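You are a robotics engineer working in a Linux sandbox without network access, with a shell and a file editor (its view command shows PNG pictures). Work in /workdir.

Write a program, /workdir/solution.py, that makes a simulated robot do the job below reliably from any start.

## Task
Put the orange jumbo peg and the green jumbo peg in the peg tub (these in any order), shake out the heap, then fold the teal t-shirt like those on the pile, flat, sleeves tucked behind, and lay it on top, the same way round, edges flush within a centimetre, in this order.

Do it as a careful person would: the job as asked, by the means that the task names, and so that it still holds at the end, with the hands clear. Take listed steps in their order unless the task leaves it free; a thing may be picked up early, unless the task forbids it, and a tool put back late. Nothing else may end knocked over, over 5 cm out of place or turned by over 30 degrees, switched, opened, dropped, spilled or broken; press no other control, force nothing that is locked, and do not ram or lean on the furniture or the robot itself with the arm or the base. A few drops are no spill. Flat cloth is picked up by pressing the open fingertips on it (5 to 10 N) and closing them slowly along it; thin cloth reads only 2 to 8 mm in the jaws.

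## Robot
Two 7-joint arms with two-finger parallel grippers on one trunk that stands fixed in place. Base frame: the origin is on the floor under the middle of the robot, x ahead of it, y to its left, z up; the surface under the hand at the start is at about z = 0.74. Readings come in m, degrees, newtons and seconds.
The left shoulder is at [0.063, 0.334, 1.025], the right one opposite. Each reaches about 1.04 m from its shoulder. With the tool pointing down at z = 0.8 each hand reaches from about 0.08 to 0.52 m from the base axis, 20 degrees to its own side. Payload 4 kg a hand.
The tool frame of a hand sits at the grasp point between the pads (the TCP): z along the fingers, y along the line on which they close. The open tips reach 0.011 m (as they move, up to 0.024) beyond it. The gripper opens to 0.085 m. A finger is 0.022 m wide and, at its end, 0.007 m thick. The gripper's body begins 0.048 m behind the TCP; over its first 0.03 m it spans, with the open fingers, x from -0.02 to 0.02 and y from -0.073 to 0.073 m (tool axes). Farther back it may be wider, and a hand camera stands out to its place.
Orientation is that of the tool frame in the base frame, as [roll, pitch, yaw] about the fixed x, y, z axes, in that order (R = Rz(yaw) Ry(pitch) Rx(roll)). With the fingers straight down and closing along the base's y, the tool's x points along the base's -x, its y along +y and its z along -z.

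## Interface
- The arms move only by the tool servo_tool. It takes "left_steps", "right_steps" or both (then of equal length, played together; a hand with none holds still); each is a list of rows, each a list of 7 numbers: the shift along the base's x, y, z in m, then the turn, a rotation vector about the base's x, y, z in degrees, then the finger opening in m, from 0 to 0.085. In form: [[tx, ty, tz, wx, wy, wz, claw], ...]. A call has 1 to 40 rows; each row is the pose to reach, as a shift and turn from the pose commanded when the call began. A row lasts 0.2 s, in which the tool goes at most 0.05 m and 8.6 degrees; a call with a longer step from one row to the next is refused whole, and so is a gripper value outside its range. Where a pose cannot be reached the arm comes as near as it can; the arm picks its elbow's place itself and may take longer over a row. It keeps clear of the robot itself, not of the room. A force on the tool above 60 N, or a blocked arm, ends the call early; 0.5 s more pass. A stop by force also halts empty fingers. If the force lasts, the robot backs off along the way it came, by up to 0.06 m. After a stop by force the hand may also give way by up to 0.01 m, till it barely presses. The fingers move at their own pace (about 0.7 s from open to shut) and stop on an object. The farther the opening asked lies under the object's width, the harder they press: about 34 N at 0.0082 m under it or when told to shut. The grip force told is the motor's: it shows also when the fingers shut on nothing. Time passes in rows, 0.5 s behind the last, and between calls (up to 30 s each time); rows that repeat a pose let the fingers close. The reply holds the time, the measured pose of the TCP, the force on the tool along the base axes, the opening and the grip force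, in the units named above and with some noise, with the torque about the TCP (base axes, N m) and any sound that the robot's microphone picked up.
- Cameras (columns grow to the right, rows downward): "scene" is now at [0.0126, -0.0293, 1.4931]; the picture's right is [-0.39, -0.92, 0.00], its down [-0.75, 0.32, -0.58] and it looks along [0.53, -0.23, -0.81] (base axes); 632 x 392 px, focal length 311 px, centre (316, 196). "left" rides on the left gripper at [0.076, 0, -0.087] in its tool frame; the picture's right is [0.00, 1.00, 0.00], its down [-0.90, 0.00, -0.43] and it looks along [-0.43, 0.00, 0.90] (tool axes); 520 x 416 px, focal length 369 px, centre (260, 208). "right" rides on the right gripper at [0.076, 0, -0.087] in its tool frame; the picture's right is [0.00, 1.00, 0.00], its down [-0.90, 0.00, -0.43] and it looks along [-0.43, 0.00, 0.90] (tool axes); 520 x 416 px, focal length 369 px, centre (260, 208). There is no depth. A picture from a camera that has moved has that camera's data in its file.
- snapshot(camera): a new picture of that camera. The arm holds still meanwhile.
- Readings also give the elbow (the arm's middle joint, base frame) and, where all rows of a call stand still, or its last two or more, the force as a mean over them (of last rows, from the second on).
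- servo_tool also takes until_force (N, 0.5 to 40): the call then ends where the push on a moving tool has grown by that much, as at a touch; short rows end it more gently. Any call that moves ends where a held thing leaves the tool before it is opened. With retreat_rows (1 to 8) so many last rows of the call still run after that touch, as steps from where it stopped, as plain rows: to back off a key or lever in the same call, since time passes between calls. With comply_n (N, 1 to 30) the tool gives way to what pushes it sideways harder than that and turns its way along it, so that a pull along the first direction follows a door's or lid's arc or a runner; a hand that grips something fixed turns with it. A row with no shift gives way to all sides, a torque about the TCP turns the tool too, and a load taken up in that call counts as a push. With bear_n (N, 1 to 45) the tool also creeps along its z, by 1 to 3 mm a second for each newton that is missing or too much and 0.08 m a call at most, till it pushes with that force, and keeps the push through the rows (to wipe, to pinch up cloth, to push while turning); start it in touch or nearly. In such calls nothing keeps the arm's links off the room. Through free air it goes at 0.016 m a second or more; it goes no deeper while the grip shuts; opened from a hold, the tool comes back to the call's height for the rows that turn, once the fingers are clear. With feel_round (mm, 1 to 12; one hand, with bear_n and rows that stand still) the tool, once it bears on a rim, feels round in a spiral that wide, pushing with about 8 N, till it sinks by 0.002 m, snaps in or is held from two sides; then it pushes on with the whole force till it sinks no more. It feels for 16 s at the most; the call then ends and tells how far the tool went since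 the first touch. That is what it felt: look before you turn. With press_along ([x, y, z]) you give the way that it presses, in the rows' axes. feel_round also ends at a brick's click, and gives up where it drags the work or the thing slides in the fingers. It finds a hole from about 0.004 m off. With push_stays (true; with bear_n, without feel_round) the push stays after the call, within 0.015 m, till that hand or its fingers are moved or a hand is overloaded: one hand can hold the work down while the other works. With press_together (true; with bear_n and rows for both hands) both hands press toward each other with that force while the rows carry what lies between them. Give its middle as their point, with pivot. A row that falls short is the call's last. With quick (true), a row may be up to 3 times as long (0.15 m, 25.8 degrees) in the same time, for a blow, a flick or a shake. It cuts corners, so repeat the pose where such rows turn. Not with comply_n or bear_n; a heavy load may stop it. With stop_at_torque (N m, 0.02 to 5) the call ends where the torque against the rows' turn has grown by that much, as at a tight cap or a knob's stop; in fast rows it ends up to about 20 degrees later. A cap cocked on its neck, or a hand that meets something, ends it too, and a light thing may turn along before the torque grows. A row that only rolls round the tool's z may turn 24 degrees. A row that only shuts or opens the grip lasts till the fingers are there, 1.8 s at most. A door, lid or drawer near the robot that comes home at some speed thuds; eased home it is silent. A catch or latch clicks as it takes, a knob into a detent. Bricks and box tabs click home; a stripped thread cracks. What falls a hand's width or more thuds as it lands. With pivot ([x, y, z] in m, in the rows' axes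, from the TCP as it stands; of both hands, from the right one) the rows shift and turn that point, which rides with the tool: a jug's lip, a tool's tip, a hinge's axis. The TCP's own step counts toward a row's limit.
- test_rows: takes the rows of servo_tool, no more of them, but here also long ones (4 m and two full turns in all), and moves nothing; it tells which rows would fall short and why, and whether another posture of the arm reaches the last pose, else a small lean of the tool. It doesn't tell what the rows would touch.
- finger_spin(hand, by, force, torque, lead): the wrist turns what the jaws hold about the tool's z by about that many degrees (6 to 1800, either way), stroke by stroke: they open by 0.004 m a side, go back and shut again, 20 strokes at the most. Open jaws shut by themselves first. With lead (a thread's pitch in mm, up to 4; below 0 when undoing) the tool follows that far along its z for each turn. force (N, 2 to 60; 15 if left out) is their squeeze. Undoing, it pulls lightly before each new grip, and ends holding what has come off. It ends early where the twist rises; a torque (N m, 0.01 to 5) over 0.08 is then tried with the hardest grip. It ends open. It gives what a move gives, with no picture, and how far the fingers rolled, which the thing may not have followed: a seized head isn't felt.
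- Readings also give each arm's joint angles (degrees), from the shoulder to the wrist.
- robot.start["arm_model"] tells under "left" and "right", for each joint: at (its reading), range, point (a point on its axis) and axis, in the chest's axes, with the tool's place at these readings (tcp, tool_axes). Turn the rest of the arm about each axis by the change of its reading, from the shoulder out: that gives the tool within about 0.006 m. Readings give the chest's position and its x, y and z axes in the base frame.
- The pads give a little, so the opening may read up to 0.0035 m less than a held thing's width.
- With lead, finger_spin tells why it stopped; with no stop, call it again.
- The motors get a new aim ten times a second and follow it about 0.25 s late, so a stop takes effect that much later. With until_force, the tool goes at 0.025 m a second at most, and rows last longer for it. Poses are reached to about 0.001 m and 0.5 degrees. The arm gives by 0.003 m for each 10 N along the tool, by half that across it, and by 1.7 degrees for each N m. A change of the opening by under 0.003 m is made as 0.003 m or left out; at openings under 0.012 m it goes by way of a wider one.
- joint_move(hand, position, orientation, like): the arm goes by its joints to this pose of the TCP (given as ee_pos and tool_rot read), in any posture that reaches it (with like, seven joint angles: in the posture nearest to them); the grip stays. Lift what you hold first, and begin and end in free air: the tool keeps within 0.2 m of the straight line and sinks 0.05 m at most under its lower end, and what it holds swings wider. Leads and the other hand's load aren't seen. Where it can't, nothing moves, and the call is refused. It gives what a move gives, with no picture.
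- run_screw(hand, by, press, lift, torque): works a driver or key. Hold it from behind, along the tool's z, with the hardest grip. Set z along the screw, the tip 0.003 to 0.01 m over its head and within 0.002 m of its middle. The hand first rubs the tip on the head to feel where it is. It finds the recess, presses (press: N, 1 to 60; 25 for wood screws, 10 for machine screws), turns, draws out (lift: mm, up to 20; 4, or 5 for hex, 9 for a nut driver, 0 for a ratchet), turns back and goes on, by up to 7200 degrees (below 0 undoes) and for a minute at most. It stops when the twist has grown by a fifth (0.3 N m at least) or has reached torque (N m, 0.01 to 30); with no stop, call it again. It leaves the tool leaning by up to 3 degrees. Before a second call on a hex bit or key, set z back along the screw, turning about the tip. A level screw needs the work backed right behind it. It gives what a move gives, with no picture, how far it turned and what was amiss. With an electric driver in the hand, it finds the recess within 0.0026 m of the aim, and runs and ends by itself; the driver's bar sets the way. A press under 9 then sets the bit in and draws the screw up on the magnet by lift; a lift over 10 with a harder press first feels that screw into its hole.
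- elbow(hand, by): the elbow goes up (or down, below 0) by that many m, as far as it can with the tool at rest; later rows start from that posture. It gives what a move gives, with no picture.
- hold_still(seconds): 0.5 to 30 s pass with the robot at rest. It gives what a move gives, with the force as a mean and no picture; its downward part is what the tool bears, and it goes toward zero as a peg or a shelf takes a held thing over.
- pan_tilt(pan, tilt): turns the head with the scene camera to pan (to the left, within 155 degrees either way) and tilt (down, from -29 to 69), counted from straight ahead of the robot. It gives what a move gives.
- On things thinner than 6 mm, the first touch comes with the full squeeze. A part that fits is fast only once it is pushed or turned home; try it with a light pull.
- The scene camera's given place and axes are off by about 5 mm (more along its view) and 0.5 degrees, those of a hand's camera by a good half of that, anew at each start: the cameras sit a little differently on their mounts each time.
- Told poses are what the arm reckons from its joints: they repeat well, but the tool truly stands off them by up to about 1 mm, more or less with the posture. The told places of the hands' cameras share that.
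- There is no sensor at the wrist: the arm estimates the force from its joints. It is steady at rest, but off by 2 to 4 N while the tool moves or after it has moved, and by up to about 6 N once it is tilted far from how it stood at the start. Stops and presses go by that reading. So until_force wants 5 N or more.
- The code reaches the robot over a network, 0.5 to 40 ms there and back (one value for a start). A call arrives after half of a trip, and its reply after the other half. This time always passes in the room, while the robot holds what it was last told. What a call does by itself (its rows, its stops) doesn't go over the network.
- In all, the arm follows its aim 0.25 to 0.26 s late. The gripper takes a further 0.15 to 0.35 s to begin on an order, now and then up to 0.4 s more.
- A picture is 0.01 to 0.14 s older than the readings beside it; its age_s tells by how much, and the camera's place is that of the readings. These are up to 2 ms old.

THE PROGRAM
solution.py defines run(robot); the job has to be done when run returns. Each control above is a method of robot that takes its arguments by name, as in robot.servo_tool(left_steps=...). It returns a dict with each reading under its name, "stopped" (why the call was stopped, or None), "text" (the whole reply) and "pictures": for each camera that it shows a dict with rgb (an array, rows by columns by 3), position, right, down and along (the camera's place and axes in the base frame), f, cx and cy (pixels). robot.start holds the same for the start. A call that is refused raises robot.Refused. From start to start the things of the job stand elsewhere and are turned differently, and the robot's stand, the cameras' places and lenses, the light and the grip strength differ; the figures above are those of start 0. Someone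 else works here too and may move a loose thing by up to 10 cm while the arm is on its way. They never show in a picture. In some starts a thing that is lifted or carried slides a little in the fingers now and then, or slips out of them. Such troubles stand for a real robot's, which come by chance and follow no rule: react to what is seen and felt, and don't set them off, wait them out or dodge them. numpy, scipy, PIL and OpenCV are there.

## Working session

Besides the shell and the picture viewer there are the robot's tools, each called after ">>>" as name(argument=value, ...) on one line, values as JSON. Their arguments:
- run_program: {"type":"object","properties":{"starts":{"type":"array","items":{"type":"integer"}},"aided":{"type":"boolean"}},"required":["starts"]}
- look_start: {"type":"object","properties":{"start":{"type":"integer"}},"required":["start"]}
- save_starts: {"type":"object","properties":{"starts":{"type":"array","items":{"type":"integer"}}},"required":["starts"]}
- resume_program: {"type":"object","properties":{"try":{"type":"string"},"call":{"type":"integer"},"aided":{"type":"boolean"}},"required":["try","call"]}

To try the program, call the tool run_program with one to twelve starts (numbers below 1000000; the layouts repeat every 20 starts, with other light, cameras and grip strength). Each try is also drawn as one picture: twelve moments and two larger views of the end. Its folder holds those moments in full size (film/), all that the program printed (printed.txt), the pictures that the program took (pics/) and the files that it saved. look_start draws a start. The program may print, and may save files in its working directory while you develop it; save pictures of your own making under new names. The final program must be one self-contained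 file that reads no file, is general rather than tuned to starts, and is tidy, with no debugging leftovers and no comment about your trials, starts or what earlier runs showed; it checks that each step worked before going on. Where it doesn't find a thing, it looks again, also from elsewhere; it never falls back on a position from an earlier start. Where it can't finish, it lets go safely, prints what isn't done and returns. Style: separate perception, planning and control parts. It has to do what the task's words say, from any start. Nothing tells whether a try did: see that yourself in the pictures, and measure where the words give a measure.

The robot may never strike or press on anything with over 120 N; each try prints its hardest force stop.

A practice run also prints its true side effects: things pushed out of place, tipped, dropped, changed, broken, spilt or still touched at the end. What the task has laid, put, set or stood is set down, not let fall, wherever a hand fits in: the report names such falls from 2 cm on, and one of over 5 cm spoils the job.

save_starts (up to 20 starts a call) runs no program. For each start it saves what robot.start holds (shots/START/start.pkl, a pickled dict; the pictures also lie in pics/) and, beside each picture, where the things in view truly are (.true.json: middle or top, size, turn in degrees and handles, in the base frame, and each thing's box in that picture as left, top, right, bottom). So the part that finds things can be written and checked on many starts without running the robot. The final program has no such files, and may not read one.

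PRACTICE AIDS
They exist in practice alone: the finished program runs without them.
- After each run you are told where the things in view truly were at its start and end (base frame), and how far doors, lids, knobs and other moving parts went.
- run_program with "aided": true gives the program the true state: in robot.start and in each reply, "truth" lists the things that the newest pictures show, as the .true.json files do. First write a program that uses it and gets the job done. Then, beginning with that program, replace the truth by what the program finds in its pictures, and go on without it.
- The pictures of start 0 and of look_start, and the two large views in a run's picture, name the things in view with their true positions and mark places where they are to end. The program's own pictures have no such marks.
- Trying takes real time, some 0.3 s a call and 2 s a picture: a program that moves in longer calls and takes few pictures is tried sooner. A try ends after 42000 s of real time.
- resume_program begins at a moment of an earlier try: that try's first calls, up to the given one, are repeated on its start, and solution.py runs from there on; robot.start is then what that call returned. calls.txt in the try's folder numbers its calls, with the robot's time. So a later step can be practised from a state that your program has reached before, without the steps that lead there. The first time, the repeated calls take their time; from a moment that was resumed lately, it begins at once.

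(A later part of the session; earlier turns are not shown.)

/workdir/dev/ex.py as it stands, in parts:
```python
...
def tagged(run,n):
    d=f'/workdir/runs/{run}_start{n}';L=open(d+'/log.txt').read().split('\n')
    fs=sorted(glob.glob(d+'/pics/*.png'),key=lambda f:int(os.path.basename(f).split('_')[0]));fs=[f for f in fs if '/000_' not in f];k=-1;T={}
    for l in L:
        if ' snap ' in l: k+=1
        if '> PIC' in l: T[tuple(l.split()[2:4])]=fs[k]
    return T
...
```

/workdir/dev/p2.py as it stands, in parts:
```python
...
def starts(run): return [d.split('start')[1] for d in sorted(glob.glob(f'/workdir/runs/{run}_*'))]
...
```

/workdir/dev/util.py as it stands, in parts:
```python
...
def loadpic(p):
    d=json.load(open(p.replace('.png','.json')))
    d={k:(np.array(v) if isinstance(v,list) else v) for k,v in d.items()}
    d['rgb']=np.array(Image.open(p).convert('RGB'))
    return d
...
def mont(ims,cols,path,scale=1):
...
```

View /workdir/view/a.png

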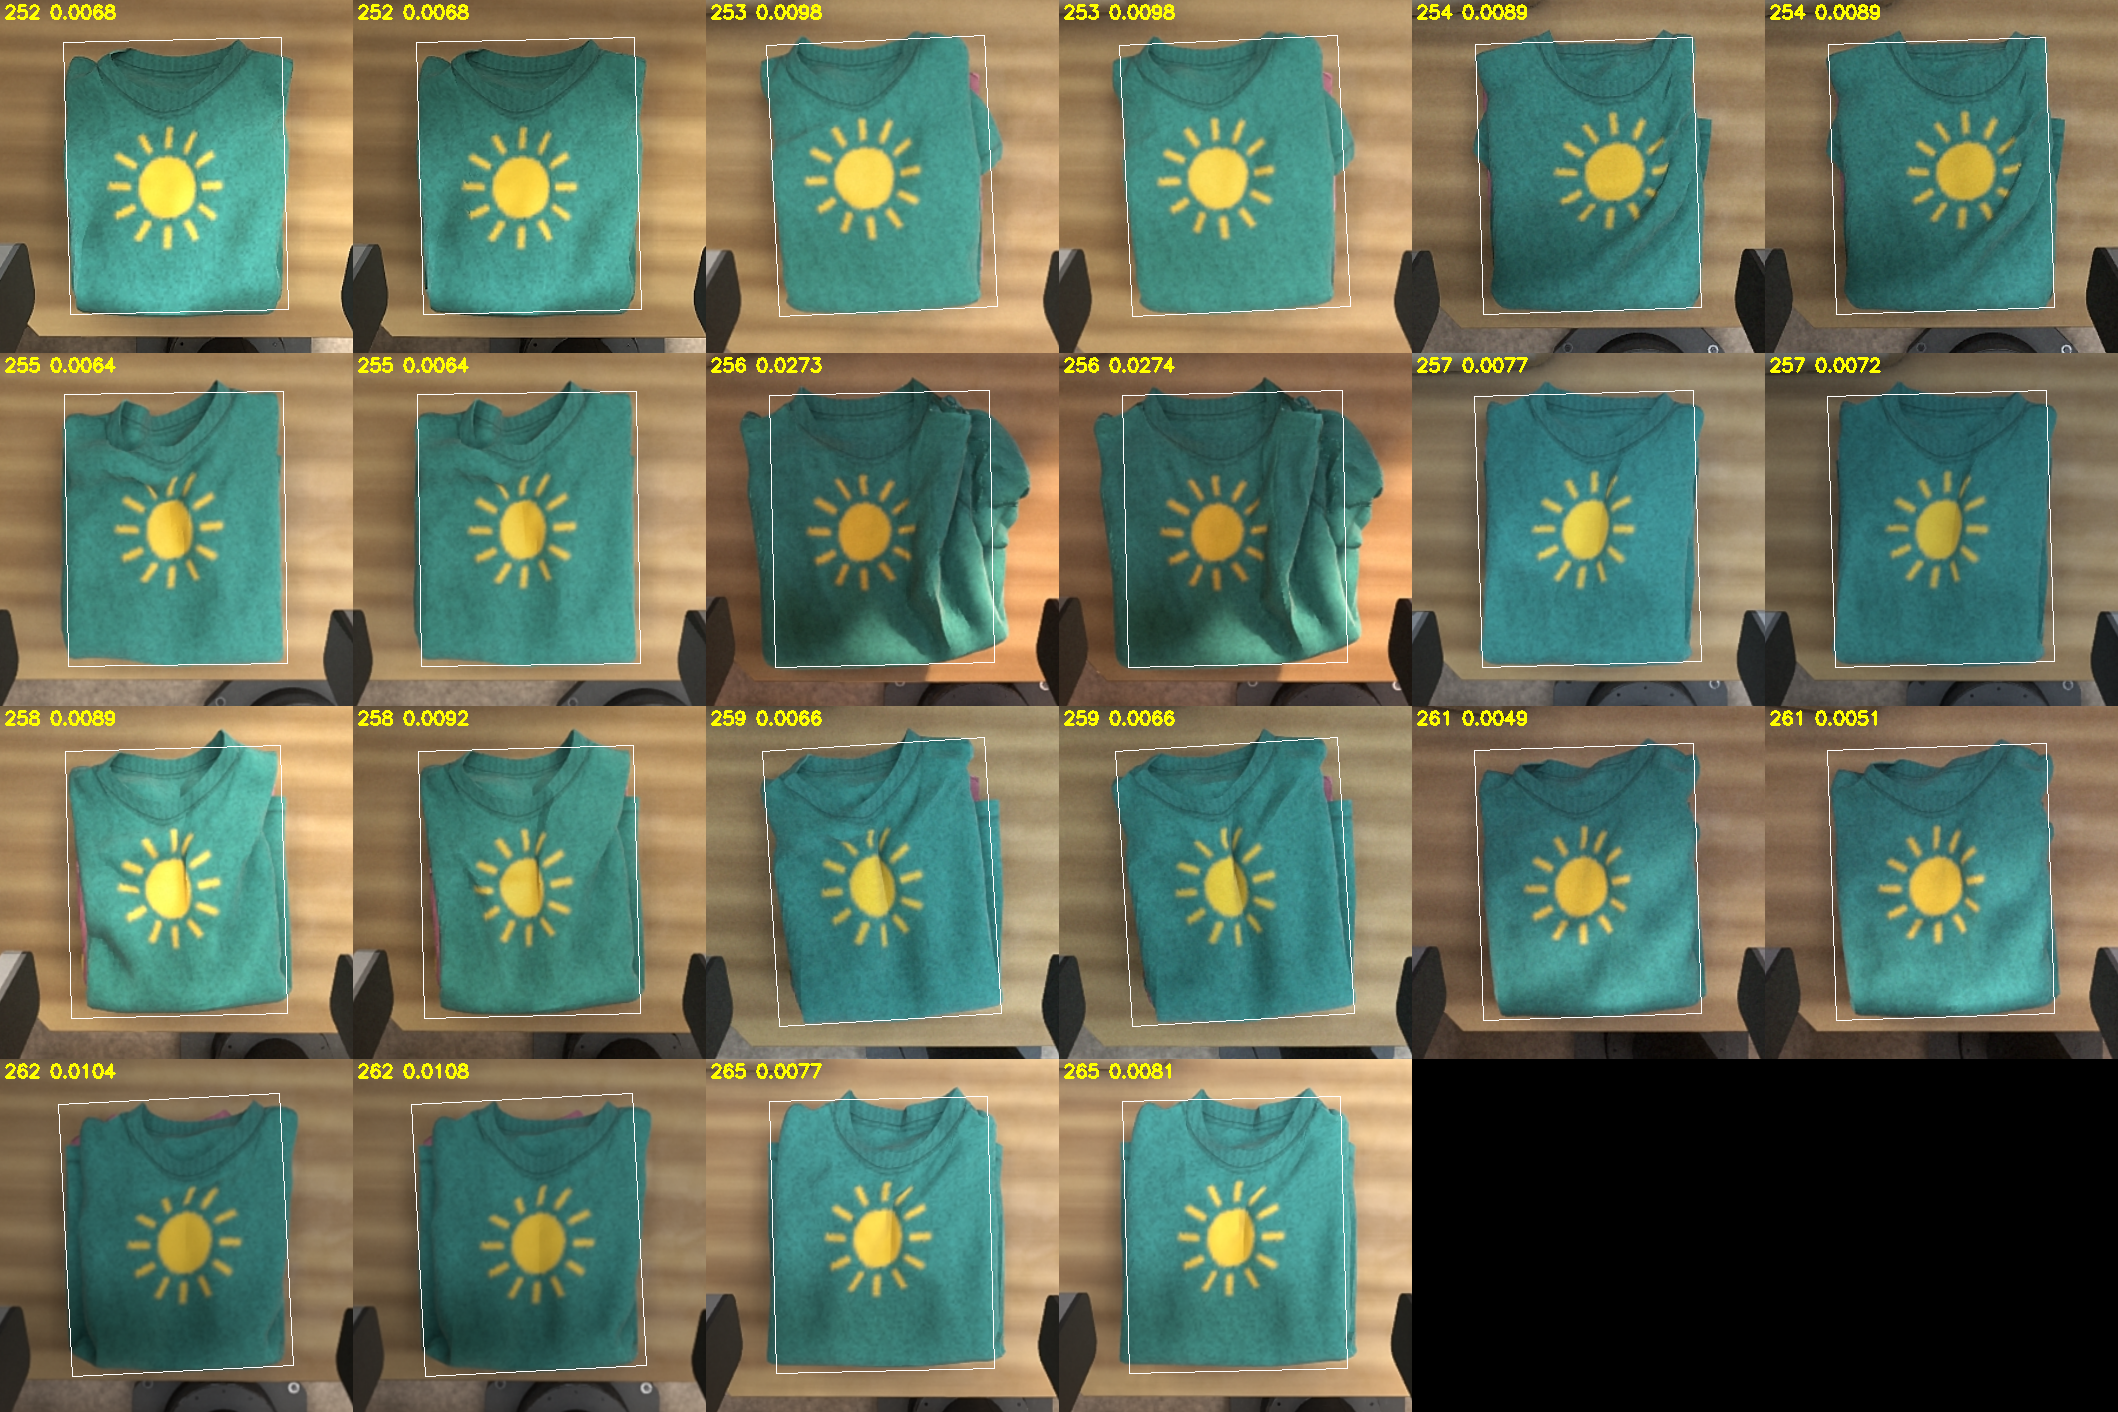

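```bash
cd /workdir/dev; python3 s2.py 023 252.0,253.0,254.0,256.0,257.0,259.0,262.0,265.0,258.0; cp ../view/a.png ../view/b.png; python3 s4.py 023; python3 g.py 023; python3 - <<'EOF'
from p2 import *
ims=[]
for n in starts('023'):
    T=tagged('023',n)
    if ('S','right') in T:
        im=np.ascontiguousarray(np.asarray(loadpic(T['S','right'])['rgb'])[:260]);cv2.putText(im,n,(4,250),0,.6,(255,255,0),2);ims.append(im)
mont(ims,3,'/workdir/view/a.png',1)
EOF
```

```text
252 0 flat -154  156 | 1st L  102  102  104  106  100   93  (R -146 -141 ) | 2nd L   88   86   90   92   90   92  R -100  -98 -102 -102 -100  -99
253 0 flat -155  158 | 1st L  102  102  104   98   86   91  (R -141 -140 ) | 2nd L   93   94   97   94   84   93  R  -88  -90  -87  -94  -93  -85
254 0 flat -157  160 | 1st L  112  114  122  122  112  108  (R -145 -142 ) | 2nd L  106  104  112  116  110  112  R  -79  -80  -80  -84  -90  -93
255 0 flat -149  158 | 1st L  108  108  111  113  115  112  (R -137 -132 ) | 2nd L   98   97   98  100  103  103  R  -90  -91  -93  -94  -88  -90
256 0 flat -160  160 | 1st L  111  103  107  108  109  104  (R -147 -145 ) | 2nd L   99   89   91   91   89   84  R  -97 -129 -111 -115 -117 -117
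257 0 flat -142  159 | 1st L  104  105  110  110  109  100  (R -136 -133 ) | 2nd L   94   95   96   98  101   98  R  -87  -84  -86  -85  -86  -95
258 0 flat -154  157 | 1st L  101  102  106  106  108  111  (R -145 -144 ) | 2nd L   83   86   92   92  100  104  R  -94  -92  -94  -95  -95  -94
259 0 flat -159  160 | 1st L   99  101  106  111  116  117  (R -142 -139 ) | 2nd L   84   87   90   95  100  101  R  -96  -99 -100  -99  -91  -87
261 0 flat -160  164 | 1st L  101  101  106  109  112  114  (R -143 -144 ) | 2nd L   89   89   94   95   98  102  R  -98 -100 -100 -101  -96  -92
262 0 flat -150  155 | 1st L  102  100  104  103  102   89  (R -140 -141 ) | 2nd L   86   84   90   93   98   91  R  -88  -89  -90  -89  -85  -77
265 0 flat -158  158 | 1st L  104  105  108  109  110  111  (R -144 -144 ) | 2nd L   92   93   96   97   98   98  R  -87  -87  -90  -97 -102 -104
252 1 r tw   -1 in    0 dn   10 g  6.4 Fz  6.9; tw   -0 in  -15 dn    1 g  6.0 Fz -0.4; || l tw   -1 in    1 dn   16 g  3.2 Fz  7.3; tw   -1 in   10 dn   10 g  3.2 Fz  0.5;
252 -1 l tw  -15 in   -9 dn   30 g  5.6 Fz  6.9; tw   15 in  -15 dn    4 g  5.2 Fz -0.8; || r tw   -1 in   -0 dn   25 g  2.8 Fz  7.3; tw   -0 in   -0 dn   -1 g  2.8 Fz  1.5;
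253 1 r tw   -1 in    1 dn   25 g  4.4 Fz  7.0; tw    0 in  -15 dn   -1 g  4.4 Fz -0.3; || l tw   -1 in    0 dn   21 g  3.2 Fz  7.0; tw   -0 in    0 dn   30 g  3.2 Fz  1.7;
253 -1 l tw   -0 in   -1 dn   45 g  3.2 Fz  7.7; tw   -0 in  -15 dn   -0 g  3.2 Fz  3.3; || r tw    0 in    1 dn   37 g  2.9 Fz  6.7; tw    9 in   35 dn   36 g  2.9 Fz  7.5;
254 1 r tw    0 in   -0 dn   21 g  4.7 Fz  8.3; tw    0 in  -15 dn   -1 g  4.7 Fz  1.6; || l tw    0 in    1 dn   26 g  3.5 Fz  8.5; tw   -4 in   21 dn   21 g  3.2 Fz  0.4;
254 -1 l tw  -15 in  -15 dn   45 g  4.0 Fz  7.7; tw   15 in  -14 dn    3 g  3.5 Fz  0.2; || r tw    1 in    0 dn   30 g  4.5 Fz  8.6; tw    0 in    1 dn   15 g  4.5 Fz  1.6;
255 1 r tw    1 in   -1 dn   21 g  5.2 Fz  9.4; tw    0 in  -15 dn   -1 g  5.2 Fz  0.3; || l tw    0 in   -0 dn   16 g  2.7 Fz  8.6; tw    1 in   -1 dn   14 g  2.7 Fz  3.4;
255 -1 l tw    0 in   -1 dn   26 g  8.8 Fz  9.0; tw    1 in  -15 dn   -1 g  4.8 Fz  1.3; || r tw    1 in    1 dn   35 g  3.2 Fz  8.8; tw   -1 in   -0 dn   30 g  2.7 Fz  2.6;
256 1 r tw   -1 in   -0 dn   16 g  3.9 Fz  7.3; tw    0 in  -11 dn   11 g  3.9 Fz  1.4; || l tw   -0 in   -1 dn    5 g  3.6 Fz  7.6; tw    0 in   -1 dn   14 g  3.6 Fz  2.5;
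256 -1 l tw   -0 in   -0 dn   21 g  3.6 Fz  7.7; tw   -1 in  -15 dn   -1 g  3.3 Fz -0.8; || r tw    0 in    0 dn   20 g  2.4 Fz  7.6; tw    1 in   11 dn   11 g  2.4 Fz  3.8;
257 1 r tw   -0 in    0 dn   15 g  5.3 Fz  6.2; tw    0 in  -16 dn    0 g  4.9 Fz  0.1; || l tw   -0 in    2 dn   21 g  3.4 Fz  6.7; tw   -0 in   -1 dn   29 g  3.0 Fz  2.3;
257 -1 l tw  -15 in   -9 dn   30 g  8.7 Fz  7.0; tw   15 in  -15 dn    4 g  4.9 Fz -0.4; || r tw    1 in    0 dn   26 g  2.7 Fz  6.9; tw    1 in   -0 dn   -1 g  2.3 Fz  2.0;
258 1 r tw    1 in    0 dn   10 g  8.8 Fz  7.9; tw    0 in  -15 dn    0 g  8.0 Fz  1.5; || l tw   -0 in   -0 dn    6 g  3.2 Fz  7.4; tw    1 in  -11 dn   11 g  3.2 Fz  1.9;
258 -1 l tw   -0 in   -0 dn    6 g 15.2 Fz  0.3; tw   -0 in    0 dn    5 g  5.2 Fz  7.7; || r tw    1 in    1 dn   16 g  8.0 Fz  2.4; tw    0 in    1 dn   16 g  3.6 Fz  6.8;
259 1 r tw    0 in    1 dn    5 g  4.4 Fz  6.2; tw    1 in  -16 dn    0 g  4.4 Fz -2.3; || l tw    1 in    0 dn    6 g  3.2 Fz  8.0; tw    1 in   -1 dn   14 g  3.2 Fz  3.3;
259 -1 l tw    1 in   -1 dn   16 g  4.4 Fz  7.1; tw    1 in  -15 dn    0 g  4.4 Fz  1.1; || r tw    1 in    1 dn   26 g  3.2 Fz  6.2; tw    0 in   -1 dn    0 g  3.2 Fz  3.4;
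261 1 r tw    1 in   -0 dn   10 g  5.2 Fz  8.8; tw   -0 in  -15 dn    0 g  5.2 Fz  1.1; || l tw   -0 in    1 dn    5 g  2.8 Fz  8.7; tw   -0 in    0 dn   15 g  2.8 Fz  2.0;
261 -1 l tw    0 in   -0 dn   10 g  3.6 Fz  6.6; tw   -1 in  -15 dn   -0 g  3.6 Fz -0.6; || r tw    0 in    0 dn   25 g  2.8 Fz  7.5; tw   -0 in  -15 dn   -0 g  2.8 Fz  2.9;
262 1 r tw   -0 in   -1 dn   15 g  8.0 Fz  7.8; tw   -1 in  -15 dn   -1 g  5.3 Fz  0.1; || l tw    0 in    0 dn   21 g  3.7 Fz  7.4; tw   -5 in   22 dn   23 g  3.2 Fz  1.1;
262 -1 l tw  -16 in  -14 dn   39 g  3.9 Fz  6.8; tw   14 in  -15 dn    4 g  3.7 Fz -0.8; || r tw   -1 in   -0 dn   26 g  3.9 Fz  7.6; tw   -0 in  -10 dn   10 g  3.9 Fz  2.9;
265 1 r tw    0 in   -0 dn   16 g  4.1 Fz  6.6; tw   -0 in  -15 dn    0 g  4.1 Fz -0.6; || l tw   -1 in    0 dn    4 g  2.7 Fz  6.8; tw   -1 in   10 dn   11 g  2.7 Fz -0.6;
265 -1 l tw    0 in   -1 dn    5 g  4.1 Fz  7.6; tw    0 in  -15 dn    0 g  4.1 Fz -0.1; || r tw    0 in    0 dn   20 g  3.7 Fz  7.2; tw   -1 in  -10 dn   11 g  3.7 Fz  2.4;
252 lean ['30', '25'] pinch gap [4.  4.4] z ['0.769', '0.769'] Fz [7.8, 7.9] lifted [4.  4.4] T -0.4 -> 1.3 hang 0.7 [4.  4.4]
     true neck [103.  -2.] z 0.783 corners [[-108, 81], [-112, -80], [92, -96], [99, 85]]  misfit 0.0068 off 0.0082 rough 0.051
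     true neck [103.  -2.] z 0.783 corners [[-107, 80], [-113, -80], [93, -97], [100, 83]]  misfit 0.0068 off 0.0062 rough 0.056
253 lean ['20', '45'] pinch gap [4.  3.6] z ['0.77', '0.769'] Fz [7.6, 7.8] lifted [4.  3.2] T -0.3 -> 2.2 hang 0.5 [4.  3.2]
     true neck [111.  16.] z 0.783 corners [[-104, 84], [-104, -80], [116, -68], [99, 97]]  misfit 0.0098 off 0.0141 rough 0.044
     true neck [111.  16.] z 0.783 corners [[-104, 84], [-104, -80], [116, -69], [99, 98]]  misfit 0.0098 off 0.0141 rough 0.043
254 lean ['45', '30'] pinch gap [2.7 6. ] z ['0.769', '0.77'] Fz [7.4, 7.8] lifted [2.7 5.3] T 1.0 -> 1.6 hang 1.7 [2.7 5.3]
     true neck [118. -17.] z 0.777 corners [[-107, 74], [-113, -86], [115, -92], [104, 94]]  misfit 0.0089 off 0.0221 rough 0.088
     true neck [118. -16.] z 0.777 corners [[-108, 74], [-113, -86], [115, -92], [102, 95]]  misfit 0.0089 off 0.0201 rough 0.092
255 lean ['25', '35'] pinch gap [3.6 5.2] z ['0.769', '0.77'] Fz [7.5, 7.8] lifted [3.6 4.4] T 1.1 -> 3.7 hang 2.5 [3.6 4.4]
     true neck [97. 13.] z 0.785 corners [[-103, 88], [-111, -87], [113, -83], [92, 91]]  misfit 0.0064 off 0.0040 rough 0.052
     true neck [97. 13.] z 0.784 corners [[-103, 88], [-111, -86], [113, -84], [93, 92]]  misfit 0.0064 off 0.0040 rough 0.054
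256 lean ['20', '20'] pinch gap [7.2 3.9] z ['0.769', '0.768'] Fz [7.0, 6.4] lifted [2.7 3.9] T 1.5 -> 1.8 hang 0.9 [2.7 3.6]
     true neck [114.  15.] z 0.783 corners [[-109, 100], [-86, -104], [88, -104], [101, 112]]  misfit 0.0273 off 0.0160 rough 0.231
     true neck [114.  15.] z 0.783 corners [[-109, 100], [-86, -104], [88, -104], [100, 113]]  misfit 0.0274 off 0.0160 rough 0.213
257 lean ['30', '25'] pinch gap [3.4 5.7] z ['0.769', '0.769'] Fz [7.5, 7.6] lifted [3.4 5.7] T -1.0 -> 1.5 hang -0.2 [3.4 5.7]
     true neck [116. -15.] z 0.782 corners [[-104, 91], [-107, -84], [99, -98], [110, 82]]  misfit 0.0077 off 0.0020 rough 0.043
     true neck [116. -14.] z 0.782 corners [[-104, 91], [-107, -84], [99, -98], [111, 81]]  misfit 0.0072 off 0.0020 rough 0.044
258 lean ['5', '15'] pinch gap [3.6 4.4] z ['0.769', '0.77'] Fz [8.2, 8.3] lifted [3.2 4. ] T -0.2 -> 0.6 hang 0.8 [3.2 4. ]
     true neck [107.   3.] z 0.784 corners [[-106, 78], [-94, -98], [108, -85], [98, 89]]  misfit 0.0089 off 0.0041 rough 0.088
     true neck [107.   4.] z 0.783 corners [[-106, 77], [-94, -98], [110, -85], [99, 90]]  misfit 0.0092 off 0.0041 rough 0.069
259 lean ['15', '25'] pinch gap [3.2 4.1] z ['0.769', '0.769'] Fz [7.1, 8.0] lifted [3.2 3.6] T 1.4 -> 3.0 hang 3.0 [3.2 3.6]
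     true neck [107.  20.] z 0.785 corners [[-110, 67], [-101, -96], [111, -76], [90, 95]]  misfit 0.0066 off 0.0084 rough 0.067
     true neck [108.  19.] z 0.784 corners [[-109, 67], [-101, -96], [111, -76], [91, 96]]  misfit 0.0066 off 0.0084 rough 0.074
261 lean ['10', '25'] pinch gap [4.4 4. ] z ['0.768', '0.769'] Fz [7.7, 8.0] lifted [4.4 4. ] T 0.6 -> 0.4 hang 1.4 [4.4 4. ]
     true neck [99. -5.] z 0.783 corners [[-110, 74], [-99, -100], [104, -92], [98, 85]]  misfit 0.0049 off 0.0061 rough 0.064
     true neck [100.  -5.] z 0.783 corners [[-109, 74], [-99, -100], [104, -92], [99, 86]]  misfit 0.0051 off 0.0041 rough 0.061
262 lean ['40', '25'] pinch gap [3.7 5.3] z ['0.769', '0.769'] Fz [7.4, 8.3] lifted [3.7 4.8] T -0.7 -> 0.4 hang 0.2 [3.7 4.8]
     true neck [ 96. -18.] z 0.783 corners [[-93, 88], [-108, -80], [96, -100], [97, 72]]  misfit 0.0104 off 0.0076 rough 0.048
     true neck [ 98. -19.] z 0.783 corners [[-94, 89], [-108, -80], [96, -101], [98, 73]]  misfit 0.0108 off 0.0076 rough 0.061
265 lean ['5', '20'] pinch gap [4.8 4.8] z ['0.77', '0.77'] Fz [6.0, 7.2] lifted [4.4 4.8] T 2.7 -> 4.8 hang 4.2 [4.4 4.8]
     true neck [109. -20.] z 0.783 corners [[-105, 96], [-94, -101], [103, -90], [110, 75]]  misfit 0.0077 off 0.0041 rough 0.052
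     true neck [109. -20.] z 0.783 corners [[-105, 96], [-94, -100], [103, -90], [110, 76]]  misfit 0.0081 off 0.0040 rough 0.057
```

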